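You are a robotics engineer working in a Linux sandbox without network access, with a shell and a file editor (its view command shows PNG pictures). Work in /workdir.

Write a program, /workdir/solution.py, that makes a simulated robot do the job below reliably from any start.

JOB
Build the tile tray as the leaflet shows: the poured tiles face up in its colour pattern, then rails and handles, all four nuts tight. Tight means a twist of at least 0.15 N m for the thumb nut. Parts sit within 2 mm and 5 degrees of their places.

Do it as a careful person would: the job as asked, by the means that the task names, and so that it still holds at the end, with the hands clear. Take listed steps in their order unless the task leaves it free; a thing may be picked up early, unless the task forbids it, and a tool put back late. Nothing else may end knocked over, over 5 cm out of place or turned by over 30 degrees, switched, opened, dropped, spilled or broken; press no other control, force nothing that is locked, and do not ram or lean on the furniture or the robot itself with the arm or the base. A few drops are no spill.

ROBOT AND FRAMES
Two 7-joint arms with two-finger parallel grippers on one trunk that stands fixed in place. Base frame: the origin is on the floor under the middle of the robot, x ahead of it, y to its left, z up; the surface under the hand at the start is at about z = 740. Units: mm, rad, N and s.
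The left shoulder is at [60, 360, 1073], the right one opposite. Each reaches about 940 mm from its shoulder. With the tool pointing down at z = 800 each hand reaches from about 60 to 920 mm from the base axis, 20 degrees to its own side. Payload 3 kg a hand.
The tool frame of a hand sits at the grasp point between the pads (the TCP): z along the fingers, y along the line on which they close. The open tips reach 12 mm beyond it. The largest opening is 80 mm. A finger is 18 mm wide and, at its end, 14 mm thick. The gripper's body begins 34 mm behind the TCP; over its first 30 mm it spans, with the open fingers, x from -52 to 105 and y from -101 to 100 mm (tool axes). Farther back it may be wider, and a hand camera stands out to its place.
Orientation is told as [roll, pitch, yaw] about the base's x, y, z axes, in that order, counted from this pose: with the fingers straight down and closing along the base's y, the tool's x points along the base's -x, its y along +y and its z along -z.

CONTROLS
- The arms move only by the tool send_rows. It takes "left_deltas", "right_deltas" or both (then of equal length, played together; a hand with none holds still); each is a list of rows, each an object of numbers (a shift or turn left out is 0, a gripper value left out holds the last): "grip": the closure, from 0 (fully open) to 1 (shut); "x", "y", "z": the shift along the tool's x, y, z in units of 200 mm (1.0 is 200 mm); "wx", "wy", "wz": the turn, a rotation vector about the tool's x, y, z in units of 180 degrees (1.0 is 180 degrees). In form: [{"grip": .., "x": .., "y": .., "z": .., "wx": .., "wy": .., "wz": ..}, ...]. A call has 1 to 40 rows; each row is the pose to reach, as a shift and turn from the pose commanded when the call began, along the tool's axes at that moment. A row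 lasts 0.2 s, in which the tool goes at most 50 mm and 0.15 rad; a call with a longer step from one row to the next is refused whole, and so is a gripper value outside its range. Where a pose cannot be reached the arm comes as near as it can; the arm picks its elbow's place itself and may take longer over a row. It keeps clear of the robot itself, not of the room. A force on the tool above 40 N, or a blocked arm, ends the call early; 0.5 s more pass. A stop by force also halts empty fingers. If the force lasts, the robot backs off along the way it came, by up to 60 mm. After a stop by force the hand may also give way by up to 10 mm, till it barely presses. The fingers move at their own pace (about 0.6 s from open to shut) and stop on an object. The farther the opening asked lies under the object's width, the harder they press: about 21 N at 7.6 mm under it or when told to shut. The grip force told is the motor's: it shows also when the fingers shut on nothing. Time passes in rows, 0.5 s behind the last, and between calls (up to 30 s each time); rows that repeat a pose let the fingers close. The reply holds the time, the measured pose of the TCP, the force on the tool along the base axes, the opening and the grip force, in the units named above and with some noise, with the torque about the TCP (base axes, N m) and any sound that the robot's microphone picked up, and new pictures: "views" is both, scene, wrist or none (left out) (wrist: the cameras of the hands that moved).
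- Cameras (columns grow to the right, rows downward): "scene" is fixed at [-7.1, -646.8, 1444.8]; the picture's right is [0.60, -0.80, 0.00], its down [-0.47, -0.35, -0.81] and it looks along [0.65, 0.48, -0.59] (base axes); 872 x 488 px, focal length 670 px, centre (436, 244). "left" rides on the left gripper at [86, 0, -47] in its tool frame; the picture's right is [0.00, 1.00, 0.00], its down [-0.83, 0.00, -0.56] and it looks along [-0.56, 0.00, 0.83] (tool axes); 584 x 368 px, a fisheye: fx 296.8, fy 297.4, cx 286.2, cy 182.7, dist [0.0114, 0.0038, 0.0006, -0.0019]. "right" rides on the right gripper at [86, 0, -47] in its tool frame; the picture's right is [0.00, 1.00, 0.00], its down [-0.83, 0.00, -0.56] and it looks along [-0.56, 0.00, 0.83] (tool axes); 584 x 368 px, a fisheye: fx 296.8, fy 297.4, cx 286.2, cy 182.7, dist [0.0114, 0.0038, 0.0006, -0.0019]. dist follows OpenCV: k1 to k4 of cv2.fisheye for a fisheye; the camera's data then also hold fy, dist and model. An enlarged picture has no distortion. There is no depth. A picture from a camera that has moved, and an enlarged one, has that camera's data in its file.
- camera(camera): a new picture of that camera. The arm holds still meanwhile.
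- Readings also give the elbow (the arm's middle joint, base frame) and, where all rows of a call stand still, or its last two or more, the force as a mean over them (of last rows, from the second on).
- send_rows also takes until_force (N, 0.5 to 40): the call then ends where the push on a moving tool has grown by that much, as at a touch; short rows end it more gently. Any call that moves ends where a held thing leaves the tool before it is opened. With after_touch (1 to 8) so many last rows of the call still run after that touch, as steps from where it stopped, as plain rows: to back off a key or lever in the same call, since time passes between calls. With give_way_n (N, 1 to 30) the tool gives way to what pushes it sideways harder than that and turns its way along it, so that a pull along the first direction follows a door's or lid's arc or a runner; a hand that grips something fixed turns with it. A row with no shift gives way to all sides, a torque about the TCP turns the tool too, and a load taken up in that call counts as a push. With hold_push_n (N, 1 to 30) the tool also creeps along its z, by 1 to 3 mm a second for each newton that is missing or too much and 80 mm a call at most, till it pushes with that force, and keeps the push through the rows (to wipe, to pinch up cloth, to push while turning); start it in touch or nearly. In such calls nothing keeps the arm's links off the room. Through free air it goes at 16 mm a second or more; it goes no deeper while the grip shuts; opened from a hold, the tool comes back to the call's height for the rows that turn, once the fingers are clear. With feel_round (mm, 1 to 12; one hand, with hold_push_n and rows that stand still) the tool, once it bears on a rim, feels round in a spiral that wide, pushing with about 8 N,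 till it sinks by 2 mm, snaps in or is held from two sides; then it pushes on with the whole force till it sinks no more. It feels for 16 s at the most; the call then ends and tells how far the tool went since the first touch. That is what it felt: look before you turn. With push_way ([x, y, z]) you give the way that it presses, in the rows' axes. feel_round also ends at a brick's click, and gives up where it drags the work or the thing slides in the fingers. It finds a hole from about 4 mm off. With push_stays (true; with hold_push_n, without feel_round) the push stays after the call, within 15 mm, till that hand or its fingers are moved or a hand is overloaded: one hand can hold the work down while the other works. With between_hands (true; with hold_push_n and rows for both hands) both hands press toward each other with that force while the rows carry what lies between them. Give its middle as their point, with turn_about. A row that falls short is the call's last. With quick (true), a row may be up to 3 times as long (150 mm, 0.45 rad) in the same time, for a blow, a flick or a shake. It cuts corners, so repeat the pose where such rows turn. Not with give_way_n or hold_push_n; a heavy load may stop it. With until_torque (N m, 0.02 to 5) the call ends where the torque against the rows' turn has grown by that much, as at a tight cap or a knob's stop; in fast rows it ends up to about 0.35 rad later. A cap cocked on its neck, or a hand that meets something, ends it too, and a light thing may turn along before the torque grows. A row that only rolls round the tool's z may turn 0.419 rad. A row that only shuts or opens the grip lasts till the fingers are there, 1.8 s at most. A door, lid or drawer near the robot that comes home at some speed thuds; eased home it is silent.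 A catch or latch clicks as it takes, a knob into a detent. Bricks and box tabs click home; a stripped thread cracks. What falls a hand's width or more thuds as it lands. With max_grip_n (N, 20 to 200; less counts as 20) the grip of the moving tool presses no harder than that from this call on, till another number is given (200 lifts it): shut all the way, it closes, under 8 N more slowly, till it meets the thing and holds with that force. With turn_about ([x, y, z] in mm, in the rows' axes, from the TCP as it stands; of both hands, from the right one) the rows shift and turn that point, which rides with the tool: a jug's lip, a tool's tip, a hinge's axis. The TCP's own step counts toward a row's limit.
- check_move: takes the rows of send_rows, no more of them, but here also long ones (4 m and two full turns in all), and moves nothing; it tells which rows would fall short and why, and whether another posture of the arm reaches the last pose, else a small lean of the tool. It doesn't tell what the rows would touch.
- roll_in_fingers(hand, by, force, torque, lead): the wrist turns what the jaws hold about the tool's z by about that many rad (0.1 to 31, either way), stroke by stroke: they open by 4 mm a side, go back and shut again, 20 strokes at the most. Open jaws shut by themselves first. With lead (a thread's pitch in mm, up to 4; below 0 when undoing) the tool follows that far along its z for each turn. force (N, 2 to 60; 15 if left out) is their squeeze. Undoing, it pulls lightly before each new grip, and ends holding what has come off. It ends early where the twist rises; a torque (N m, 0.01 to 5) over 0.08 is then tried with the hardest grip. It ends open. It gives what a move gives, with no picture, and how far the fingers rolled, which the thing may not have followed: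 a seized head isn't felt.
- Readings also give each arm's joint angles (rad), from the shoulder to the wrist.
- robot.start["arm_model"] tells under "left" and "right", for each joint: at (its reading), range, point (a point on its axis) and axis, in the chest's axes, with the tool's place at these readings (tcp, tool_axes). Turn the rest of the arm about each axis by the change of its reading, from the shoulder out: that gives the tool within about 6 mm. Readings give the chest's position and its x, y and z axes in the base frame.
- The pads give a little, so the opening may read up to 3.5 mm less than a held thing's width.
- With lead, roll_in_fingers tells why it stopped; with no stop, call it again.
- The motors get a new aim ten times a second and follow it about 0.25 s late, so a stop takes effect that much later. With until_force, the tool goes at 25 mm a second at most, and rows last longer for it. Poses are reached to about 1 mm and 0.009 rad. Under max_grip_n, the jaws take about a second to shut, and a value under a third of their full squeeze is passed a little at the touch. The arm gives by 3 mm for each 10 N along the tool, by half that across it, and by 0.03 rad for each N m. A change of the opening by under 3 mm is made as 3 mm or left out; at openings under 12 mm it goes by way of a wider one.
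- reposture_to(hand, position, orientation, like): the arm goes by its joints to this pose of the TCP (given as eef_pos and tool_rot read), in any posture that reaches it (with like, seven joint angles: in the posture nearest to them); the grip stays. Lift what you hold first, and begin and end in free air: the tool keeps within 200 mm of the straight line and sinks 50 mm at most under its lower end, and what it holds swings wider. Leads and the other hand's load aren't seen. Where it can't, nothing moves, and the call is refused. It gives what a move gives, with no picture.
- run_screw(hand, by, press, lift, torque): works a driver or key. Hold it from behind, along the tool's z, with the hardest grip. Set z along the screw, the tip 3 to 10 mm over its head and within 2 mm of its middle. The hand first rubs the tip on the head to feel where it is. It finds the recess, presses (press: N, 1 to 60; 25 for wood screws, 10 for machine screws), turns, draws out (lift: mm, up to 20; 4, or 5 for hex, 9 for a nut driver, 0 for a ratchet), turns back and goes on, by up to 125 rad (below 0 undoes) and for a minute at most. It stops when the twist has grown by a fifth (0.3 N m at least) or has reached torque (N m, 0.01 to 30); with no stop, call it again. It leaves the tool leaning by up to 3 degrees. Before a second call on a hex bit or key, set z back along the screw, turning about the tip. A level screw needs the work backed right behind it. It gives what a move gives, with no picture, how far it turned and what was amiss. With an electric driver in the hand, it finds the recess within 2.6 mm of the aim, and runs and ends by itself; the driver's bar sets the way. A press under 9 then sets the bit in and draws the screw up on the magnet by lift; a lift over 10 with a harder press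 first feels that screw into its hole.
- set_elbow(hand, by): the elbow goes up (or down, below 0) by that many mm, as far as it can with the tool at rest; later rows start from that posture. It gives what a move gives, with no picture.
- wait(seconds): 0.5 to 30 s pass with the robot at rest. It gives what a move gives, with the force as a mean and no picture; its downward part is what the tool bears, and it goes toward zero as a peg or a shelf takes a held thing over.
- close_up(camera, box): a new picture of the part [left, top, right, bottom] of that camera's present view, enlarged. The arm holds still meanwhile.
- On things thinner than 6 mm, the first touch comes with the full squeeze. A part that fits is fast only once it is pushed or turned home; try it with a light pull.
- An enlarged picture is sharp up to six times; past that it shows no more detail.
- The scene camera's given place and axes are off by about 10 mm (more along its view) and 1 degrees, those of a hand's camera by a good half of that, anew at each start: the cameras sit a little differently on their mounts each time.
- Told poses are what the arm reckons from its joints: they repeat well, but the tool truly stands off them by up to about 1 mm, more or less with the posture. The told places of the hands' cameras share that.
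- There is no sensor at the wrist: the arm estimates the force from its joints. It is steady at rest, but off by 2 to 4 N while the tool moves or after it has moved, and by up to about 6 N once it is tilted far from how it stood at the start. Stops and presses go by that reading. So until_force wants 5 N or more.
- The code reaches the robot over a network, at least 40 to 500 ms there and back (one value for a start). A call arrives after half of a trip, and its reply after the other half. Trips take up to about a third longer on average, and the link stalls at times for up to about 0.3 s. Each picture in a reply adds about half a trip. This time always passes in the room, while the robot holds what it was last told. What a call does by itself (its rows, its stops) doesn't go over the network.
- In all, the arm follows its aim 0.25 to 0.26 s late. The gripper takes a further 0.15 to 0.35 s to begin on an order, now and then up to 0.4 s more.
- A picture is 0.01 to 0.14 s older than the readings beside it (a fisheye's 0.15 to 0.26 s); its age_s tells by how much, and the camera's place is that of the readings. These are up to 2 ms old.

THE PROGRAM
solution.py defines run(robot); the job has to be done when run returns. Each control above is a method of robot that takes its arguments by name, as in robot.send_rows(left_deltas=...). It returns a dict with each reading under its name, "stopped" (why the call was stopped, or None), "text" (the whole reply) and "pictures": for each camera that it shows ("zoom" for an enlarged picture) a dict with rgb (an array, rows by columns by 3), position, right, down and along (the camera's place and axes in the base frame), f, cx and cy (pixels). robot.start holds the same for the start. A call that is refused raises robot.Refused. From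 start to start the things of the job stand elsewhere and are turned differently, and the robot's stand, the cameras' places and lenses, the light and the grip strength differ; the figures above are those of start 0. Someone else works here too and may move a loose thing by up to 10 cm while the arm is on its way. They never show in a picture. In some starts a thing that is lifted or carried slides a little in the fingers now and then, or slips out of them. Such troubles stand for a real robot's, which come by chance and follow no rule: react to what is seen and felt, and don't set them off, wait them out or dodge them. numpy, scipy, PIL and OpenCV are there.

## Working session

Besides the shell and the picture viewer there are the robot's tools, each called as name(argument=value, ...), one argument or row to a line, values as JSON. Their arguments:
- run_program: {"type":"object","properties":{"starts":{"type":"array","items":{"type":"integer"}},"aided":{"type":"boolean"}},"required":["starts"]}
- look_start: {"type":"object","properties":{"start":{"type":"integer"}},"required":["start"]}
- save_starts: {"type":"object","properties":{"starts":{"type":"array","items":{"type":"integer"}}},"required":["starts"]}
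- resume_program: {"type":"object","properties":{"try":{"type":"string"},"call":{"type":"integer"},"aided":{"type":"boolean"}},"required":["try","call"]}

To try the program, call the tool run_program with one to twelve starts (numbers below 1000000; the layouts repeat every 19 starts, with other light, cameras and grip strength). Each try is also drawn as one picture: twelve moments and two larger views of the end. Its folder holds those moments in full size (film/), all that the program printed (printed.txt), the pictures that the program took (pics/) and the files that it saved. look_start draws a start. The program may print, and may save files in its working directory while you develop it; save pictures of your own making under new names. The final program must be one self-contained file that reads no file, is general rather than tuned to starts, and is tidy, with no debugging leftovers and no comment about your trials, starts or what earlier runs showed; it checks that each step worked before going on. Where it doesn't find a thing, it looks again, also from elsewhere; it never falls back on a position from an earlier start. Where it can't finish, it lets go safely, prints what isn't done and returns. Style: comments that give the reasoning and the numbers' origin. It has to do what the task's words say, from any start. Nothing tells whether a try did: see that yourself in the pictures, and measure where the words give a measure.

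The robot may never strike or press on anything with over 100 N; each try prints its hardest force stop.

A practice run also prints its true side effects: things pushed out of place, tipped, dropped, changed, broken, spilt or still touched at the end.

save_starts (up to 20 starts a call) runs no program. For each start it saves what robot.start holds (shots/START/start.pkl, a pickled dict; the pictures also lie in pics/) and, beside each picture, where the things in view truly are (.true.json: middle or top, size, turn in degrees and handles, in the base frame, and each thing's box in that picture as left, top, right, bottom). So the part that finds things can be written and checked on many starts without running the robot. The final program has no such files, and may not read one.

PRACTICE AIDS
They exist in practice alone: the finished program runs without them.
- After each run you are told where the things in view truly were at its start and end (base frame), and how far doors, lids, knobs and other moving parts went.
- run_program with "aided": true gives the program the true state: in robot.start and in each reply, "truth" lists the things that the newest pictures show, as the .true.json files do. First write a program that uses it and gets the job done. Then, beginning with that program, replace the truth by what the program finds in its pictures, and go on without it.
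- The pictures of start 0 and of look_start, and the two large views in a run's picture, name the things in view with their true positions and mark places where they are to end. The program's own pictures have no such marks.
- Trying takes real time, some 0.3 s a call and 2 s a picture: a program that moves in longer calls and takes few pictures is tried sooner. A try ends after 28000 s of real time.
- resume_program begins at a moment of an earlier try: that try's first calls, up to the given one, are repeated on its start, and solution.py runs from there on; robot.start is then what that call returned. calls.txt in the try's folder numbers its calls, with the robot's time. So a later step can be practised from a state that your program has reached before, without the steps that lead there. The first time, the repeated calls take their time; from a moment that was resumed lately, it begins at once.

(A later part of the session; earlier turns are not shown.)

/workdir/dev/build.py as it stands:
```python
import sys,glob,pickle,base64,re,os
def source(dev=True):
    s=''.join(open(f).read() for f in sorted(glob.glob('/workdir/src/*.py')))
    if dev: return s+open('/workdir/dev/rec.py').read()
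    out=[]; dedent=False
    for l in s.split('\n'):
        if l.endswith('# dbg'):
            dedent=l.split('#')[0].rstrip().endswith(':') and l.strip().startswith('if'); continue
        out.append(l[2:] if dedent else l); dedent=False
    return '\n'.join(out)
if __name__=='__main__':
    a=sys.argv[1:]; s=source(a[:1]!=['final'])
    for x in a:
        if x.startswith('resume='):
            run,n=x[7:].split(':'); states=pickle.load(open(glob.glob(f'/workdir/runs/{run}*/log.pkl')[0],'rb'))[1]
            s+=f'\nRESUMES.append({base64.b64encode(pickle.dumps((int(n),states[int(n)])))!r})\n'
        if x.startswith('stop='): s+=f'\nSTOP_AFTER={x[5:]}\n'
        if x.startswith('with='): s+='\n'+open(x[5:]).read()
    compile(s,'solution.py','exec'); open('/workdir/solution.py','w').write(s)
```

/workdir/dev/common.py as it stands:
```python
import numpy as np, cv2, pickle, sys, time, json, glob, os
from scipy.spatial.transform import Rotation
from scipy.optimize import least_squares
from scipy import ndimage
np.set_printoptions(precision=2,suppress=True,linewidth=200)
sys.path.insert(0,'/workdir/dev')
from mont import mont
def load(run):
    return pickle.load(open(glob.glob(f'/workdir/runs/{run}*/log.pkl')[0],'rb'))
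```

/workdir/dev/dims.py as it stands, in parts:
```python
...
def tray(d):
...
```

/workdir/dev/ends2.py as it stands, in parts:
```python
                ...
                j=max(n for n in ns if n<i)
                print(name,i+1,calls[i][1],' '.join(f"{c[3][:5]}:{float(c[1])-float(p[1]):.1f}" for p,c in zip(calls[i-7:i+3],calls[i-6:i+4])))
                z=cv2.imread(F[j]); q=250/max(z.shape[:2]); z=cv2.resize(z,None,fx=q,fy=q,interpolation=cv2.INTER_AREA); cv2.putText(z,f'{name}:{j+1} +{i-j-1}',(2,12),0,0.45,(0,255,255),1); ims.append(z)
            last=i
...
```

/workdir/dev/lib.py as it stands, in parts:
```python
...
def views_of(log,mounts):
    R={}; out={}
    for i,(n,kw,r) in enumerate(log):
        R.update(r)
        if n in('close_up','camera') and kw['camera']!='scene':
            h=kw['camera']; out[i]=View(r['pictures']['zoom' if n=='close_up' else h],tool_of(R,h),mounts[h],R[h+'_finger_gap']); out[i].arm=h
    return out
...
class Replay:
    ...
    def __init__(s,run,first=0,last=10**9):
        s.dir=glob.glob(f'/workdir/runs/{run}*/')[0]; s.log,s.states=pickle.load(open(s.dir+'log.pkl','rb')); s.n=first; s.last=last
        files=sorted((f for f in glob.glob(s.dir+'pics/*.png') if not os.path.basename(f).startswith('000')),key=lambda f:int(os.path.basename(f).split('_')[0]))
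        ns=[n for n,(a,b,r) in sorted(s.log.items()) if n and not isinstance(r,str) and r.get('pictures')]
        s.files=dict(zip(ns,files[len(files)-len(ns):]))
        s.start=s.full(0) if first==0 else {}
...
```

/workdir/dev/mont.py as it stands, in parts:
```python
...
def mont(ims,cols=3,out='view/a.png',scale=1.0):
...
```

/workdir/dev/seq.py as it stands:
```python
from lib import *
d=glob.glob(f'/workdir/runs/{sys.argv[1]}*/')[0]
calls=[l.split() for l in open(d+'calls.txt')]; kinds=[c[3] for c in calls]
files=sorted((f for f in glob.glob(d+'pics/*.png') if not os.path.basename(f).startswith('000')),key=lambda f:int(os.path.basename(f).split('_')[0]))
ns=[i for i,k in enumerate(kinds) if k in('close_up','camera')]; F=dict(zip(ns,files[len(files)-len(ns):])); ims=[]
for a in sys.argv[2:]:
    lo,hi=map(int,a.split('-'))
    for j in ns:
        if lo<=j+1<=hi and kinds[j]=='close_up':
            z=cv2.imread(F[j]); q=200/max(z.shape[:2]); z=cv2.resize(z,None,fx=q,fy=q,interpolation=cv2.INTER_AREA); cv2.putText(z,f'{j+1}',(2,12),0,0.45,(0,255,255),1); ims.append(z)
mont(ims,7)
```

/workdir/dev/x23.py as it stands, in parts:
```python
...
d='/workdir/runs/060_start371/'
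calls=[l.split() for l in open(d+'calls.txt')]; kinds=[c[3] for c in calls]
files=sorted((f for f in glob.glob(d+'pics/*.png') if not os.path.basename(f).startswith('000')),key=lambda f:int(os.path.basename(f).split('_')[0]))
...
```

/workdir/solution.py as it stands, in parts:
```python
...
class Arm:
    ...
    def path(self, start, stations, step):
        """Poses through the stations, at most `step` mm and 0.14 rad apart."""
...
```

View /workdir/view/a.png

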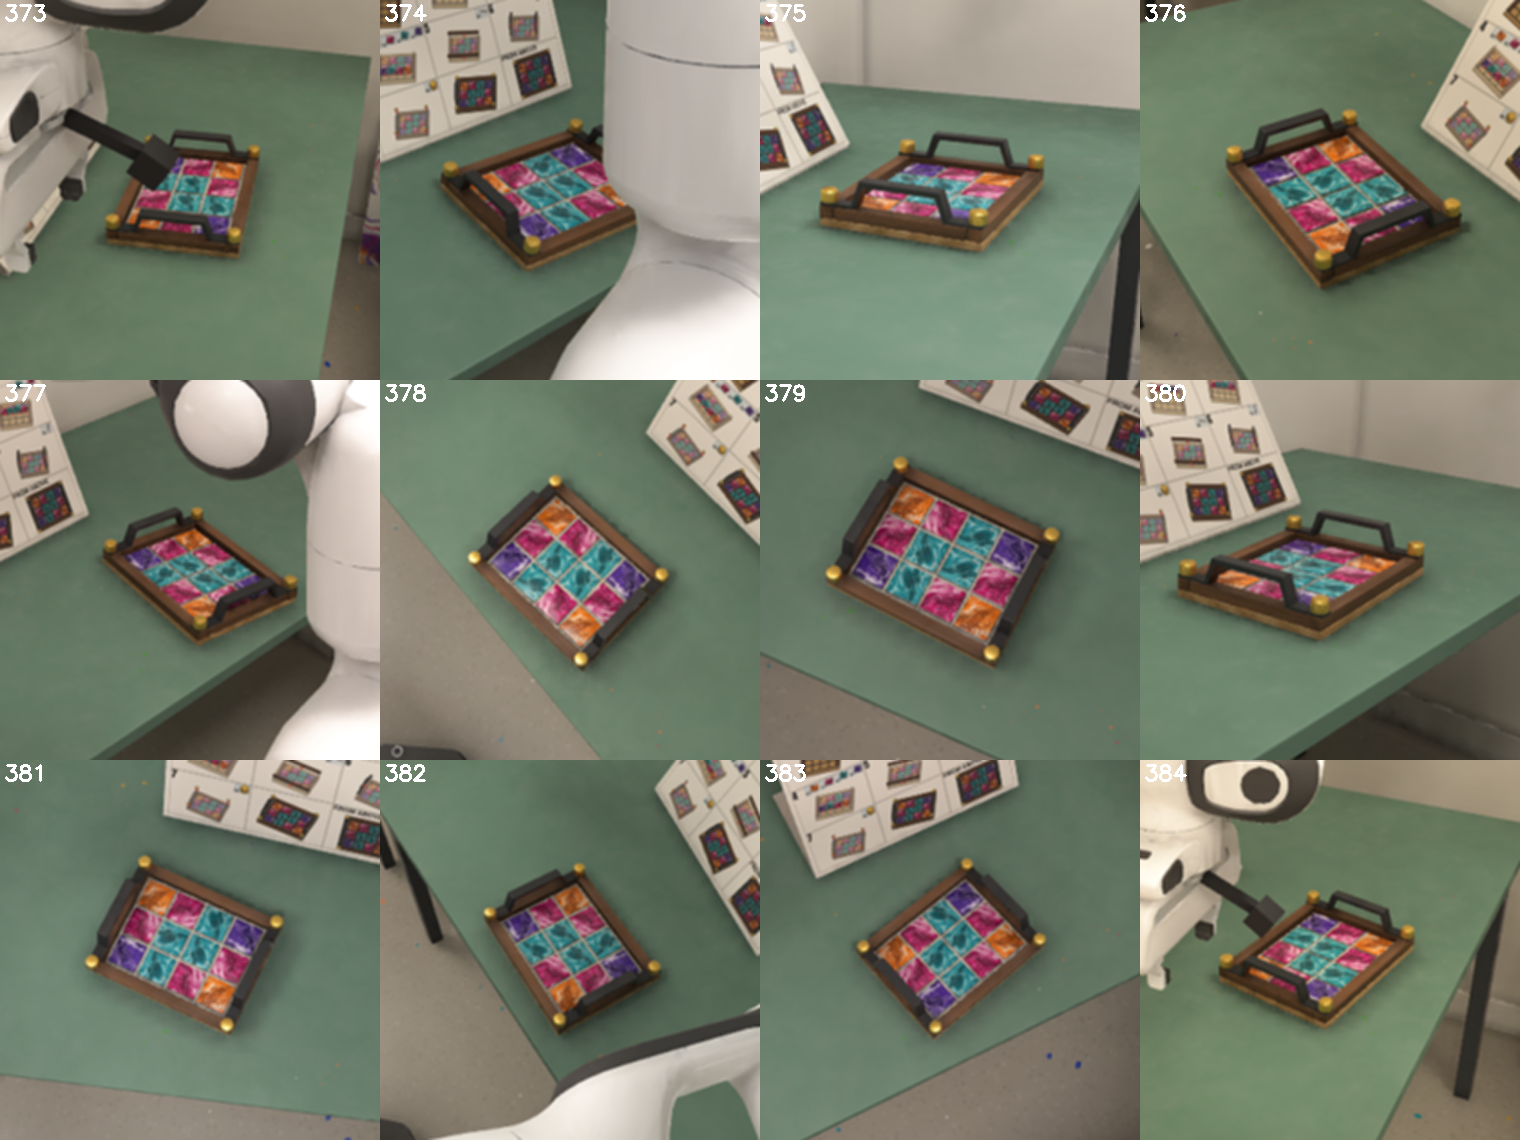

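View /workdir/view/b.png

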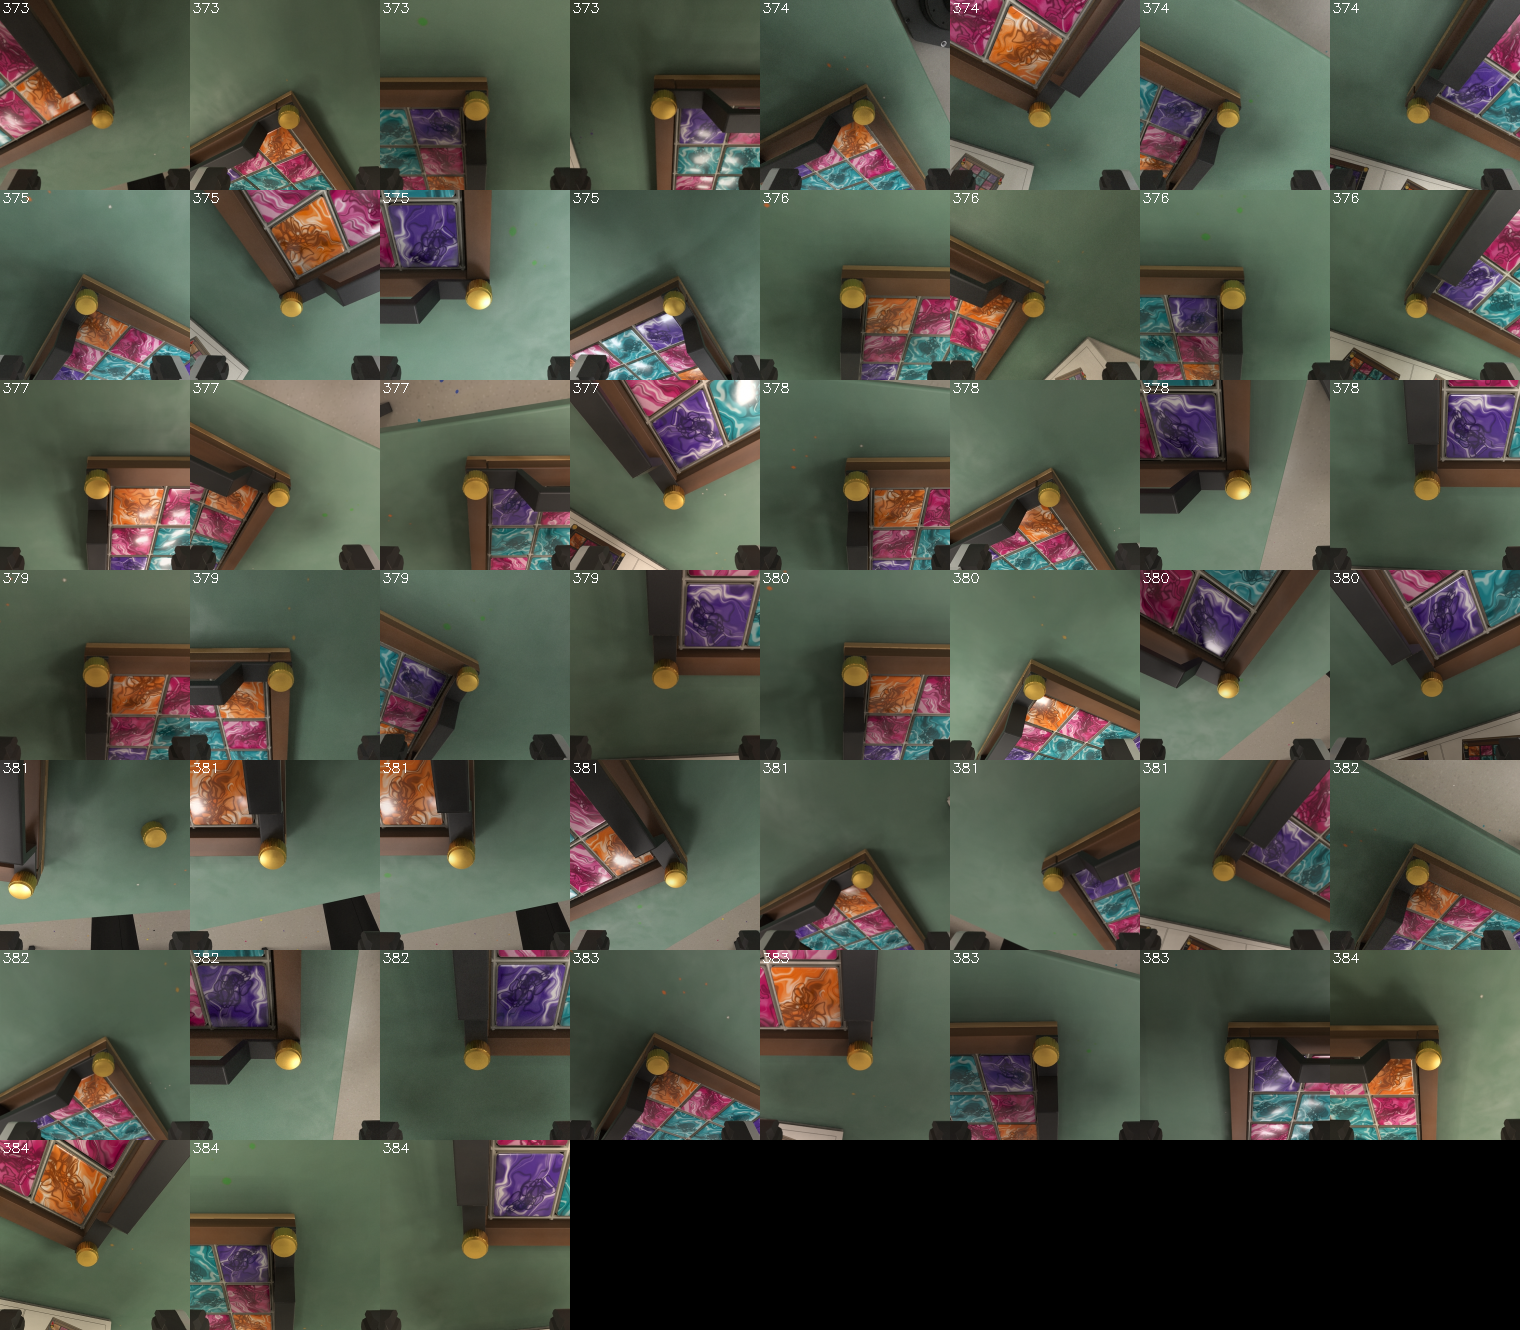

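```bash
cd /workdir; cat > dev/ends3.py <<'E'
from lib import *
ims=[]
for d in sorted(glob.glob('/workdir/runs/061_*/')):
    name=d.split('start')[-1][:-1]
    calls=[l.split() for l in open(d+'calls.txt')]; kinds=[c[3] for c in calls]
    files=sorted((f for f in glob.glob(d+'pics/*.png') if not os.path.basename(f).startswith('000')),key=lambda f:int(os.path.basename(f).split('_')[0]))
    ns=[i for i,k in enumerate(kinds) if k in('close_up','camera')]; F=dict(zip(ns,files[len(files)-len(ns):]))
    last=-99
    for i,k in enumerate(kinds):
        if k=='wait':
            if i-last>6:
                j=max(n for n in ns if n<i)
                print(name,i+1,calls[i][1],' '.join(f"{c[3][:5]}:{float(c[1])-float(p[1]):.1f}" for p,c in zip(calls[i-7:i+3],calls[i-6:i+4])))
                z=cv2.imread(F[j]); q=250/max(z.shape[:2]); z=cv2.resize(z,None,fx=q,fy=q,interpolation=cv2.INTER_AREA); cv2.putText(z,f'{name}:{j+1} +{i-j-1}',(2,12),0,0.45,(0,255,255),1); ims.append(z)
            last=i
mont(ims,5)
E
dev/py dev/ends3.py; cp view/a.png view/c.png; awk '$4=="roll_in_fingers"{printf "%s@%d ",$1,$2}' runs/061_start381/calls.txt; echo; head -3 runs/061_start381/calls.txt; grep -n "def tighten" -A75 solution.py | head -150
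```

```text
375 87 123.0 close:0.2 send_:3.8 close:0.1 send_:1.8 send_:1.1 send_:1.3 wait:1.2 send_:1.2 send_:1.9 camer:0.1
375 95 132.9 send_:1.9 camer:0.1 send_:1.5 send_:1.9 send_:1.3 send_:0.9 wait:1.1 send_:3.8 camer:0.1 send_:2.2
375 338 447.6 send_:1.5 send_:1.2 close:0.2 send_:1.6 close:0.2 send_:1.3 wait:1.2 wait:1.2 send_:1.3 send_:2.1
378 489 983.0 send_:1.4 send_:1.1 send_:3.8 repos:1.7 send_:4.6 camer:0.3 wait:1.7 send_:1.4 wait:1.4 send_:3.4
380 72 113.1 camer:0.3 close:0.4 send_:1.6 send_:1.2 send_:1.5 send_:1.5 wait:1.3 send_:1.5 wait:1.3 send_:4.3
380 101 159.1 send_:1.5 send_:1.9 close:0.2 send_:1.7 close:0.2 send_:3.6 wait:1.2 send_:1.4 wait:1.3 send_:3.1
381 317 406.7 send_:1.4 send_:1.1 send_:1.6 send_:1.7 close:0.1 send_:1.4 wait:1.1 send_:1.2 wait:1.1 send_:2.6
381 486 830.1 set_e:0.9 roll_:78.4 send_:1.2 send_:0.9 send_:1.5 close:0.1 wait:1.7 wait:1.1 send_:1.2 send_:5.3
381 653 2497.5 send_:1.4 send_:1.0 send_:1.4 send_:1.3 close:0.1 send_:1.2 wait:1.1 send_:1.3 wait:1.1 send_:3.1
381 695 2556.8 send_:1.0 send_:1.1 close:0.1 send_:1.8 send_:2.1 send_:1.0 wait:1.1 send_:1.2 send_:2.3 camer:0.1
381 703 2567.2 send_:2.3 camer:0.1 send_:1.8 send_:1.8 send_:1.2 send_:0.9 wait:1.1 send_:3.7 camer:0.1 send_:1.9
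382 106 148.4 camer:0.1 close:0.3 send_:1.4 send_:1.1 send_:1.5 send_:1.4 wait:1.1 send_:1.2 wait:1.2 send_:2.6
473@678 477@742 481@824 510@938 511@978 512@1019 513@1082 514@1109 515@1136 516@1163 517@1193 518@1223 519@1287 529@1361 533@1442 534@1480 544@1561 545@1598 546@1668 547@1727 548@1799 549@1813 574@1910 576@1971 577@2035 578@2060 579@2091 580@2150 617@2269 619@2330 620@2391 621@2451 731@2666 733@2727 734@2762 735@2794 736@2869 
1 3.4 s send_rows
2 5.8 s send_rows
3 5.8 s camera
2105:    def tighten(self, arm, place):
2106-        """Runs a nut down its 6 turns of thread (1 mm each) to a twist of 0.25 N m. The wrist feels
2107-        a twist only to 0.1 N m, so a stop counts when a second try confirms it. Failing that, it goes
2108-        on for 3 more turns: even the weakest grip slips on a seated nut only at over 0.2 N m."""
2109-        rolled, twisted = 0, False
2110-        seated = TABLE_Z + place.z + HANDLING["nut"].tips + TIP  # the TCP's height on the seated nut
2111-        for _ in range(16):
2112-            reply = arm.call("roll_in_fingers", hand=arm.name, by=6 if twisted else 19, force=30, torque=0.25, lead=1.0)
2113-            why = reply["stopped"] or ""
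2114-            if "nothing" in why:  # the nut has left the fingers
2115-                break
2116-            confirming, twisted = twisted, "twist" in why or "too hard" in why
2117-            rolled += max(reply["fingers rolled"], 3 * twisted)
2118-            # A twist at a stroke's end can run the wrist into its stop and swing the elbow down.
2119-            if arm.at_stop or why and not twisted:
2120-                arm.set_gap(NUT_WIDTH + 10)  # first, lest the nut be undone
2121-                arm.unwind(8)
2122-                arm.call("set_elbow", hand=arm.name, by=300)
2123-            if rolled > 57 or confirming and twisted and reply["fingers rolled"] < 1.5:
2124-                self.tight.add(place)
2125-                break
2126-            arm.forget_aim()
2127-            if arm.aim[2, 3] > seated + 1.5:  # the strokes carry the hand up the nut, where it grips less
2128-                arm.move(raised(arm.aim, seated - arm.aim[2, 3]))
2129-        arm.forget_aim()
2130-        arm.set_gap(NUT_WIDTH + 12)
2131-
2132-    def mount(self, grip, place):
2133-        """Takes a part to its place."""
2134-        arm = grip.arm
2135-        self.pick(grip)
2136-        # Where a held nut sits along the pads is the least sure: further tries allow for that.
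2137-        for along in (0, 1.8, -1.8) if place.kind == "nut" else (0, 0):
2138-            tool = self.line_up(arm, place) @ frame((along, 0, 0))
2139-            if self.start_nut(arm, tool) if place.kind == "nut" else self.lower(arm, place, tool):
2140-                break
2141-            arm.move(raised(tool, HANDLING[place.kind].entry + 14), step=10)
2142-        else:
2143-            raise Mishap("the part won't go into its place")
2144-        self.take_off(arm)
2145-        self.table.built.append(place)
2146-        if place.kind == "nut":
2147-            self.tighten(arm, place)
2148-        else:
2149-            arm.set_gap(HANDLING[place.kind].width + 8)
2150-        arm.move(raised(arm.aim, 25), step=25)
2151-
2152-    # -- checking
2153-
2154-    def inspect(self, place):
2155-        """Looks at a mounted part; returns its pose, or None if it isn't there."""
2156-        table, kind = self.table, place.kind
2157-        seat = table.tray.pose @ place.pose
2158-        view = self.side_view(kind, seat)
2159-        self.measure_tray(view, (SHAPES[kind], seat), without=place)
2160-        seat, around = table.tray.pose @ place.pose, table.bodies(place)
2161-        fits = [fit(view, SHAPES[kind], seat, around, visible(kind, MOUNTED * wide), spans)
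2162-                for wide, spans in ((1, (3, 1.5, 1)), (2, (16, 8, 4, 2, 1)))]
2163-        pose, support = fits[int(fits[1][1] > fits[0][1] + 0.05)]
2164-        likeness = table.sight(view, Thing(kind, pose), around)[1]
2165-        # Seen from outside, a rail's dark side hardly stands out from the board's: a quarter of its edges show.
2166-        return pose if support > (0.15 if likeness > 0.85 else 0.4) and likeness > 0.5 else None
2167-
2168-    def is_seated(self, place, pose):
2169-        """A seated tile's corners are measured up to 2.5 mm off their places, a bar's up to 4.5 mm.
2170-        A tile that hangs on a ridge has a corner 6 mm up, and a bar on a stud's top 13 mm or more."""
2171-        seat = self.table.tray.pose @ place.pose
2172-        if pose is None:
2173-            return False
2174-        if place.kind == "nut":
2175-            return apart(pose, seat) < 3 and (pose - seat)[2, 3] < 2.5
2176-        return displacement(place.kind, seat, pose) < (7.5 if is_bar(place.kind) else 3.8)
2177-
2178-    def check(self, place):
2179-        """Tells whether a mounted part is as it should be; if not, takes one step to mend that."""
2180-        table, planner = self.table, self.planner
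```

View /workdir/view/c.png

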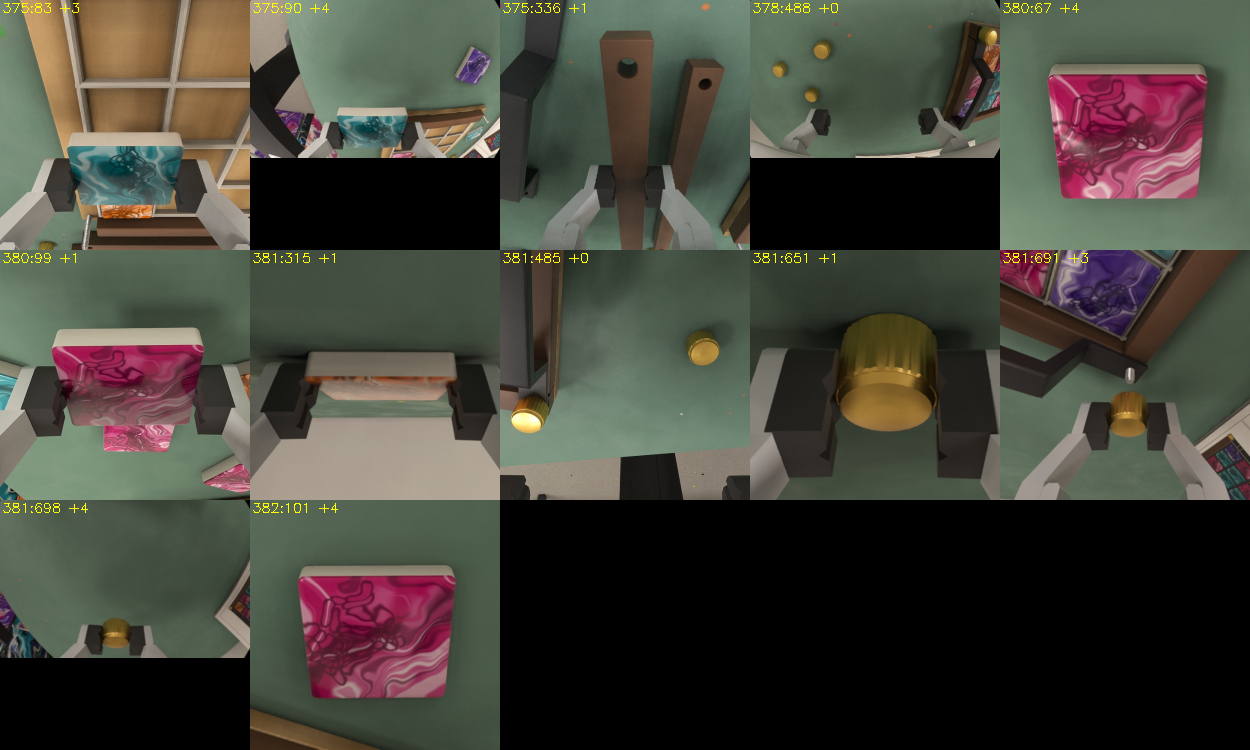

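```bash
cd /workdir; sed -n 462,556p runs/061_start381/calls.txt | awk '{printf "%s:%s:%s ", $1,$2,substr($4,1,6)} END{print ""}'; dev/py dev/seq.py 061_start381 455-560 645-743; cp view/a.png view/c.png; sed -n 2178,2260p solution.py
```

```text
462:600.4:send_r 463:600.5:close_ 464:605.1:send_r 465:605.2:close_ 466:606.5:send_r 467:608.7:send_r 468:609.9:send_r 469:611.0:send_r 470:611.1:close_ 471:613.0:send_r 472:615.0:send_r 473:678.0:roll_i 474:678.8:send_r 475:681.0:send_r 476:681.9:set_el 477:742.3:roll_i 478:743.2:send_r 479:745.4:send_r 480:746.3:set_el 481:824.7:roll_i 482:825.9:send_r 483:826.8:send_r 484:828.3:send_r 485:828.4:close_ 486:830.1:wait 487:831.2:wait 488:832.4:send_r 489:837.7:send_r 490:837.8:camera 491:839.7:send_r 492:839.8:camera 493:841.7:send_r 494:841.8:camera 495:844.5:send_r 496:846.9:send_r 497:847.0:camera 498:849.1:send_r 499:849.2:camera 500:851.1:send_r 501:851.2:camera 502:856.1:send_r 503:856.2:close_ 504:860.7:send_r 505:864.6:send_r 506:865.6:send_r 507:866.4:send_r 508:867.8:send_r 509:869.0:send_r 510:938.8:roll_i 511:978.4:roll_i 512:1019.5:roll_i 513:1082.0:roll_i 514:1109.2:roll_i 515:1136.0:roll_i 516:1163.8:roll_i 517:1193.1:roll_i 518:1223.6:roll_i 519:1287.7:roll_i 520:1289.0:send_r 521:1289.9:send_r 522:1292.0:send_r 523:1292.1:close_ 524:1294.5:send_r 525:1296.2:send_r 526:1297.0:send_r 527:1298.4:send_r 528:1299.7:send_r 529:1361.4:roll_i 530:1362.2:send_r 531:1364.4:send_r 532:1365.3:set_el 533:1442.0:roll_i 534:1480.2:roll_i 535:1481.4:send_r 536:1482.2:send_r 537:1484.5:send_r 538:1484.6:close_ 539:1487.9:send_r 540:1490.0:send_r 541:1490.8:send_r 542:1492.3:send_r 543:1493.5:send_r 544:1561.2:roll_i 545:1598.4:roll_i 546:1668.2:roll_i 547:1727.1:roll_i 548:1799.9:roll_i 549:1813.4:roll_i 550:1814.2:send_r 551:1815.1:send_r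 552:1816.4:send_r 553:1816.5:close_ 554:1821.5:send_r 555:1826.2:send_r 556:1826.3:camera 
    def check(self, place):
        """Tells whether a mounted part is as it should be; if not, takes one step to mend that."""
        table, planner = self.table, self.planner
        pose = self.inspect(place)
        if not self.is_seated(place, pose):  # a second look, before good work is undone
            planner.failed.append(planner.trying)
            pose = self.inspect(place)
        if self.is_seated(place, pose) and (place.kind != "nut" or place in self.tight):
            return True
        self.mended[place] += 1
        seat, thing = table.tray.pose @ place.pose, Thing(place.kind, pose, on_top=True)
        if pose is not None and place.kind == "nut" and apart(pose, seat) < 3:
            if self.mended[place] > 4:
                raise Unfinished("a nut won't run down its stud")
            self.tight.discard(place)
            grip = planner.best_grip(thing, place)
            if grip is None:
                raise Mishap("the nut can't be gripped on its stud")
            self.travel(grip.arm, raised(grip.tool, 40))
            self.close_on(grip.arm, grip.tool, grip.opening, NUT_WIDTH)
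            self.tighten(grip.arm, place)
            grip.arm.move(raised(grip.arm.aim, 25), step=25)
            return False
        if pose is not None and self.may_nudge(place, pose):
            shift = (seat - pose)[:3, 3] * (1, 1, 0)
            if drag := planner.fingertip(thing, shift + 1.5 * unit(shift), table.relief(1, place)):
                self.hover(drag.arm, raised(drag.tool, 30))
                self.push(drag)
                return False
        table.built.remove(place)
        self.tight.discard(place)
        if pose is None:
            raise Mishap("the part isn't in its place")
        table.loose.append(thing)
        return False

    def may_nudge(self, place, pose):
        """Whether a tile lies so near to its pocket that it will fall in when slid toward it."""
        seat = self.table.tray.pose @ place.pose
        return (place.kind in COLOURS and self.mended[place] <= 4
                and displacement(place.kind, seat, nearest(place.kind, pose, seat)) < 14)

    # -- the order of work

    def advance(self, place):
        """One step toward filling a place; tells whether it is done."""
        table, planner = self.table, self.planner
        if place in table.built:
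            return self.check(place)
        things = [thing for thing in table.loose if thing.kind == place.kind]
        seat = table.tray.pose @ place.pose
        dropped_in = [thing for thing in things if self.may_nudge(place, thing.pose)
                      or self.is_seated(place, nearest(place.kind, thing.pose, seat))]
        on_tray = [thing for thing in table.loose if thing.on_top]
        fallen = [thing for thing in table.loose if thing.kind in FALLEN]
        open_places = [other for other in PLACES if other not in table.built]
        if dropped_in:
            table.loose.remove(dropped_in[0])
            table.built.append(place)
        elif on_tray:
            self.shift(planner.freeing_move(on_tray, planner.takers(place) or self.arms))
        elif fallen:
            if grip := planner.best_grip(fallen[0]):
                (self.set_upright if is_bar(grip.thing.kind) else self.tumble)(grip)
            else:
                self.shift(planner.freeing_move(fallen[:1], self.arms))
        elif not things:
            self.search(place.kind)
            if not any(part_of(thing.kind) == place.kind for thing in table.loose):
                raise Mishap(f"no {place.kind} part is to be seen")
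        elif not planner.workable(open_places):
            self.slide_tray(open_places)
        elif grip := planner.mounting_grip(place):
            self.mount(grip, place)
        else:
            self.shift(planner.freeing_move(things, planner.takers(place)))
        return False

    def recover(self, afresh):
        """Frees the hands and looks at everything anew; `afresh`, it first forgets the loose parts."""
        for arm in self.arms:
            arm.call("wait", seconds=0.5)
            arm.forget_aim()
```

View /workdir/view/c.png

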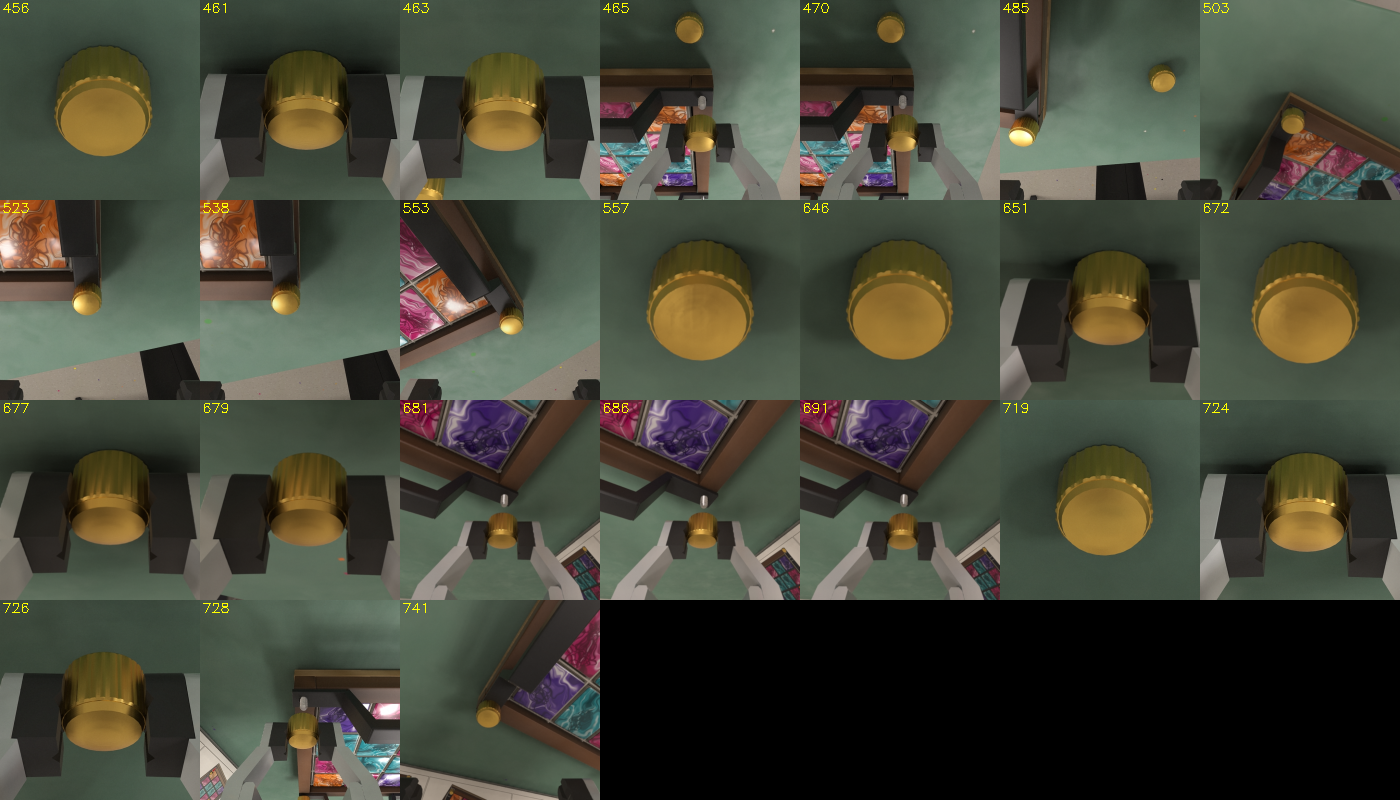

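View /workdir/runs/061_start381/film.png

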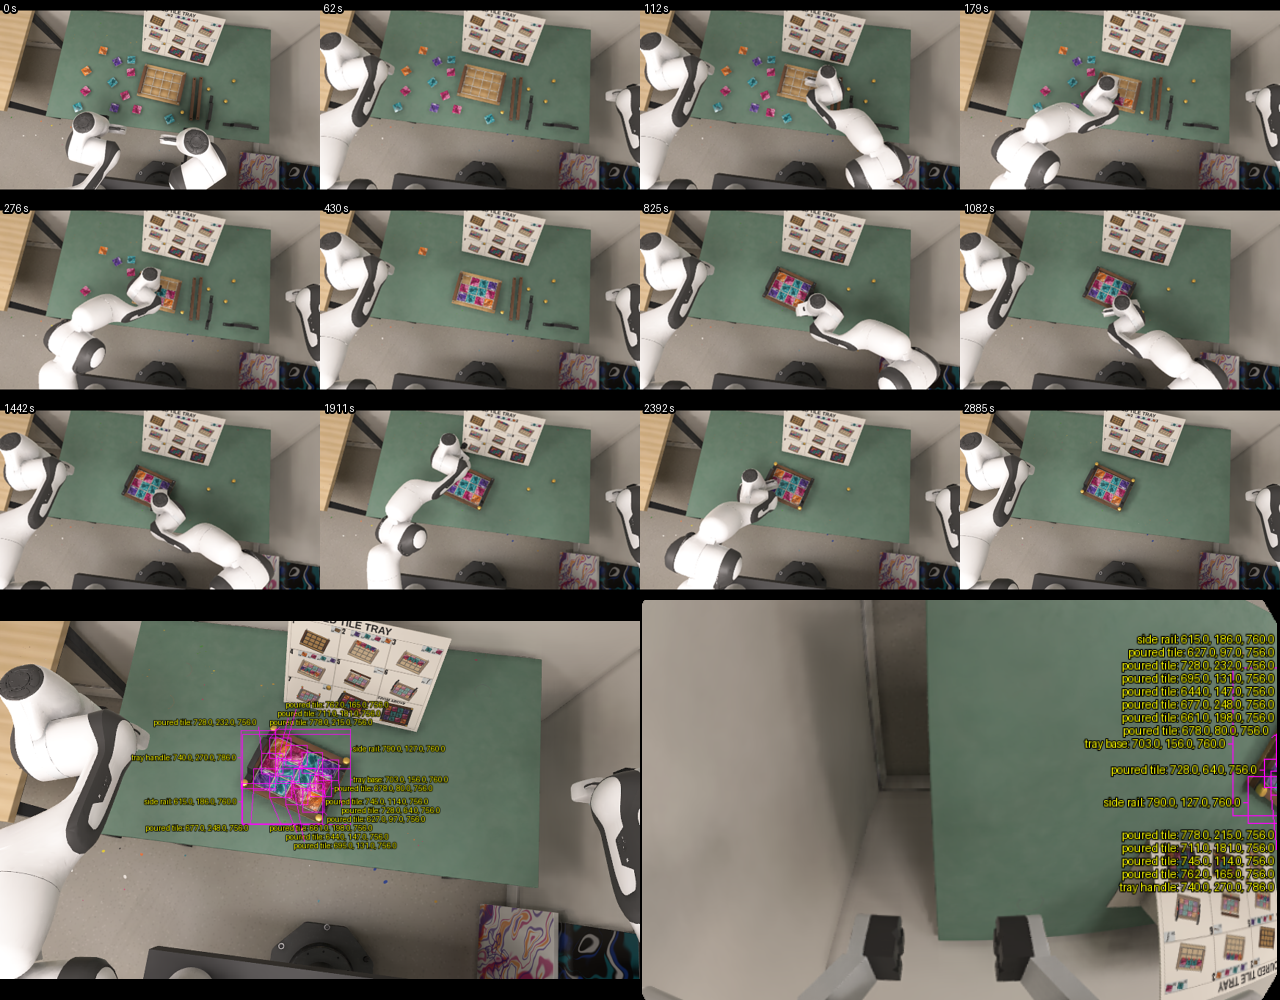

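```bash
cd /workdir; cat > /tmp/tol.py <<'E'
import numpy as np
from scipy.optimize import least_squares
# tray(x,y,a) | 12 tiles | rail, handle, rail   (true end lists, rounded to 1 mm / 1 deg)
D={373:"667 58 -85 620 -26 -175 718 88 -175 722 35 5 726 -18 5 661 137 -175 612 80 -176 669 31 5 616 27 5 608 133 4 665 84 5 673 -21 -175 714 141 95 574 51 94 676 -61 -86 760 65 -86",
374:"478 -1 -94 420 -77 -94 533 21 86 480 26 86 525 -84 -94 484 78 86 529 -31 176 427 29 86 423 -24 176 431 82 85 476 -28 86 473 -80 -4 537 75 -4 386 5 -94 470 -120 -94 572 -8 86",
375:"581 -11 -91 527 -90 89 580 -91 -1 581 -38 178 530 69 -1 528 -37 -1 582 15 -1 634 -39 -1 583 68 -91 633 -92 -1 529 16 -1 635 14 -91 636 67 179 489 -10 -91 580 -130 -91 674 -13 89",
376:"640 -22 -90 588 -102 180 641 57 0 693 -49 0 588 58 -90 694 4 -90 641 4 -90 641 -48 -90 640 -102 90 694 -102 90 588 4 0 588 -49 -90 694 57 -90 733 -23 -90 641 -142 -90 547 -22 90",
377:"584 -19 172 655 -83 -8 505 -9 -98 558 -16 82 498 -61 82 603 -76 -8 610 -23 -98 550 -68 172 663 -31 -98 670 22 82 618 29 -8 565 37 172 513 44 82 597 73 -8 702 -36 -8 570 -112 172",
378:"611 78 -84 656 162 -174 661 110 -175 608 104 -85 672 4 -174 603 157 -84 556 99 6 614 52 96 619 -2 96 551 152 -84 666 56 96 561 47 6 566 -6 6 519 69 -84 623 -41 -85 704 87 96",
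379:"624 131 -94 565 56 -4 678 154 -4 625 158 -94 671 48 176 569 109 -94 675 101 -4 573 162 86 618 52 -94 576 215 176 622 105 -4 629 211 -94 682 207 -4 531 137 -94 632 250 -94 716 125 -94",
380:"617 38 96 662 123 -84 667 70 5 672 17 -174 556 113 -85 625 -41 -174 614 65 96 619 12 95 566 7 -175 677 -36 96 561 60 -85 609 118 -85 572 -46 -175 525 30 95 629 -80 -85 709 47 -84",
381:"703 156 -108 778 215 -18 678 80 -18 661 198 -108 677 248 -18 644 147 162 711 181 162 745 114 72 762 165 72 728 64 162 695 131 -108 728 232 162 627 97 -18 615 186 -108 740 270 -108 790 127 -108",
382:"656 -20 -92 711 58 88 710 5 88 657 7 178 605 61 178 654 -99 178 603 8 -2 708 -48 88 658 59 88 707 -101 88 655 -46 179 602 -45 -92 601 -98 89 749 -23 88 654 -139 -92 563 -17 89",
383:"642 -40 -76 675 50 -166 662 -117 -166 636 -14 -166 713 -104 -166 688 -1 -166 649 -66 -166 585 -27 -166 598 -78 -166 572 25 14 700 -53 104 623 37 -76 611 -130 104 552 -63 -76 672 -156 -76 732 -17 104",
384:"676 78 -102 743 145 78 691 156 169 681 104 168 712 -11 -102 618 63 -12 670 52 78 629 115 79 733 93 79 640 167 78 722 42 -102 660 0 -12 608 11 79 767 60 79 652 -39 -102 585 97 -102"}
S=np.array([complex(a,b) for a in(-79.5,-26.5,26.5,79.5) for b in(-53,0,53)]+[92.75j,-92.75j,119.5,-119.5])
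for k,s in D.items():
    v=np.array(s.split(),float).reshape(-1,3); P=v[1:,0]+1j*v[1:,1]
    def off(p):
        q=(P-complex(*p[:2]))*np.exp(-1j*np.radians(p[2])); i=abs(q[:,None]-S).argmin(1); return q-S[i],i
    r=least_squares(lambda p:np.r_[off(p)[0].real,off(p)[0].imag],v[0],bounds=(v[0]-0.5,v[0]+0.5))
    e,i=off(r.x); a=abs((v[1:,2]-r.x[2]+45)%90-45)
    print(k,'places filled',len(set(i)),'worst mm %.1f'%abs(e).max(),'worst deg %.1f'%a.max())
E
python3 /tmp/tol.py
cat > dev/x24.py <<'E'
from lib import *
import json
def pics(d):
    kinds=[l.split()[3] for l in open(d+'calls.txt')]
    files=sorted((f for f in glob.glob(d+'pics/*.png') if not os.path.basename(f).startswith('000')),key=lambda f:int(os.path.basename(f).split('_')[0]))
    ns=[i for i,k in enumerate(kinds) if k in('close_up','camera')]; return dict(zip(ns,files[len(files)-len(ns):]))
F=pics('/workdir/runs/061_start381/'); ims=[]
for n in (503,523,538,553,741):
    z=cv2.imread(F[n-1]); h,w=z.shape[:2]
    hsv=cv2.cvtColor(z,cv2.COLOR_BGR2HSV); m=((hsv[...,0]>18)&(hsv[...,0]<30)&(hsv[...,1]>120)).astype(np.float32)
    m*=np.exp(-((np.arange(w)-w/2)[None]**2+(np.arange(h)-h*.55)[:,None]**2)/(2*(0.3*w)**2))
    y,x=np.unravel_index(cv2.GaussianBlur(m,(0,0),w/25).argmax(),m.shape); s=int(w*0.36)
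    c=cv2.resize(cv2.getRectSubPix(z,(s,s),(float(x),float(y))),(300,300),interpolation=cv2.INTER_CUBIC); c=(255*(c/255)**0.65).astype(np.uint8)
    cv2.putText(c,str(n),(3,16),0,0.6,(0,255,255),1); ims.append(c)
mont(ims,5)
E
dev/py dev/x24.py; cp view/a.png view/c.png; grep -n "def side_view" -A25 solution.py; grep -n "^def run" -A40 solution.py
```

```text
373 places filled 15 worst mm 0.8 worst deg 0.5
374 places filled 15 worst mm 1.2 worst deg 1.0
375 places filled 15 worst mm 1.1 worst deg 1.0
376 places filled 15 worst mm 1.0 worst deg 0.1
377 places filled 15 worst mm 1.1 worst deg 0.1
378 places filled 15 worst mm 0.9 worst deg 0.6
379 places filled 15 worst mm 0.9 worst deg 0.0
380 places filled 15 worst mm 0.8 worst deg 0.5
381 places filled 15 worst mm 0.9 worst deg 0.3
382 places filled 15 worst mm 1.2 worst deg 0.5
383 places filled 15 worst mm 0.8 worst deg 0.1
384 places filled 15 worst mm 0.7 worst deg 0.5
1857:    def side_view(self, kind, pose):
1858-        """A close-up of a part's surroundings, from another side than those that have failed,
1859-        and of a bar across its length, where a raised end shows."""
1860-        spot, options = pose[:3, 3] + UP * (130 if is_bar(kind) else 85), []
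1861-        for arm, each, swing in itertools.product(self.arms, symmetric(kind, pose), (0, 0.5, -0.5)):
1862-            short = max(15 - arm.spare_reach(spot), 0)  # of a spot at the end of its reach, the hand stays back
1863-            tool = upright(spot + 1.2 * short * unit(arm.shoulder - spot), yaw_of(each) + np.pi / 2 + swing)
1864-            options.append((self.planner.effort(arm, tool) + 2 * abs(swing) + short / 15, arm, tool))
1865-        _, arm, tool = min(options, key=lambda option: option[0])
1866-        self.planner.trying = tool
1867-        self.hover(arm, tool, OPEN)
1868-        return arm.zoom(box(pose, *(CORNERS[kind].max(0) * (2, 2, 1) + (90, 90, 0))))
1869-
1870-    def approach(self, arm, thing, tool):
1871-        """Hovers over a tool pose at a loose part and measures the part from close by."""
1872-        table, before, kind = self.table, thing.pose, thing.kind
1873-        # One view leaves the height of a part that lies on other things unsure by 8 mm.
1874-        also = [self.side_view(kind, before)] if thing.on_top else []
1875-        self.planner.trying = tool
1876-        self.hover(arm, raised(tool, 110 if is_bar(kind) else 75), OPEN)
1877-        self.glance(arm)
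1878-        if thing not in table.loose or apart(thing.pose, before) > 15:
1879-            raise Mishap("the part has been moved")
1880-        view = arm.zoom(thing.corners + (0 if is_bar(kind) else 0.4) * (thing.corners - thing.corners.mean(0)))
1881-        if part_of(kind) == "rail" and not thing.on_top:
1882-            thing.kind = rail_kind(view, thing, table.bodies(thing))
2313:def run(robot):
2314-    job, places = Job(robot), list(PLACES)
2315-    try:
2316-        job.get_bearings()
2317-        while places:
2318-            job.fill(places[0])
2319-            places.pop(0)
2320-    except Exception as trouble:  # whatever the cause, the hands still have to be put away
2321-        print(f"Not finished: {trouble}. Still to be mounted: {dict(Counter(place.kind for place in places))}")
2322-    job.retire()
```

View /workdir/view/c.png

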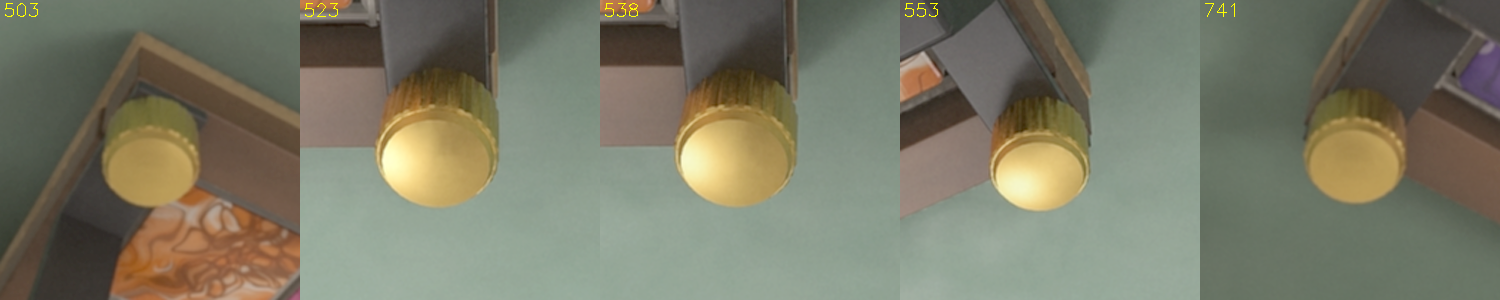

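```bash
cd /workdir; cp solution.py dev/bak/final_061.py; cp -r src dev/bak/src_061; cat > solution.py <<'E'
import numpy as np
def run(robot):
    s=robot.start; print(s['text'][:700]); print(s.get('stopped'),s.get('fingers rolled'))
    h=min(('left','right'),key=lambda h:s[h+'_eef_pos'][2]); D=h+'_deltas'
    def read(tag):
        r=robot.wait(seconds=1.5); print(tag,'yaw %.3f'%r[h+'_tool_rot'][2],'twist',r[h+'_wrist_torque'],'gap',r[h+'_finger_gap'],'grip',r[h+'_grip_force'],'z',r[h+'_eef_pos'][2]); return r[h+'_wrist_torque'][2]
    zero=read('open')
    robot.send_rows(**{D:[{'grip':1}]*8},max_grip_n=200); read('shut')
    for k in range(14):
        robot.send_rows(**{D:[{'wz':0.02/np.pi}]*2})
        if abs(read('on %.2f'%(0.02*(k+1)))-zero)>0.45: break
    for k in range(22):
        robot.send_rows(**{D:[{'wz':-0.03/np.pi}]*2}); read('back %.2f'%(0.03*(k+1)))
    robot.send_rows(**{D:[{'grip':0.5}]*6}); read('open')
E
```

```text
(no output)
```

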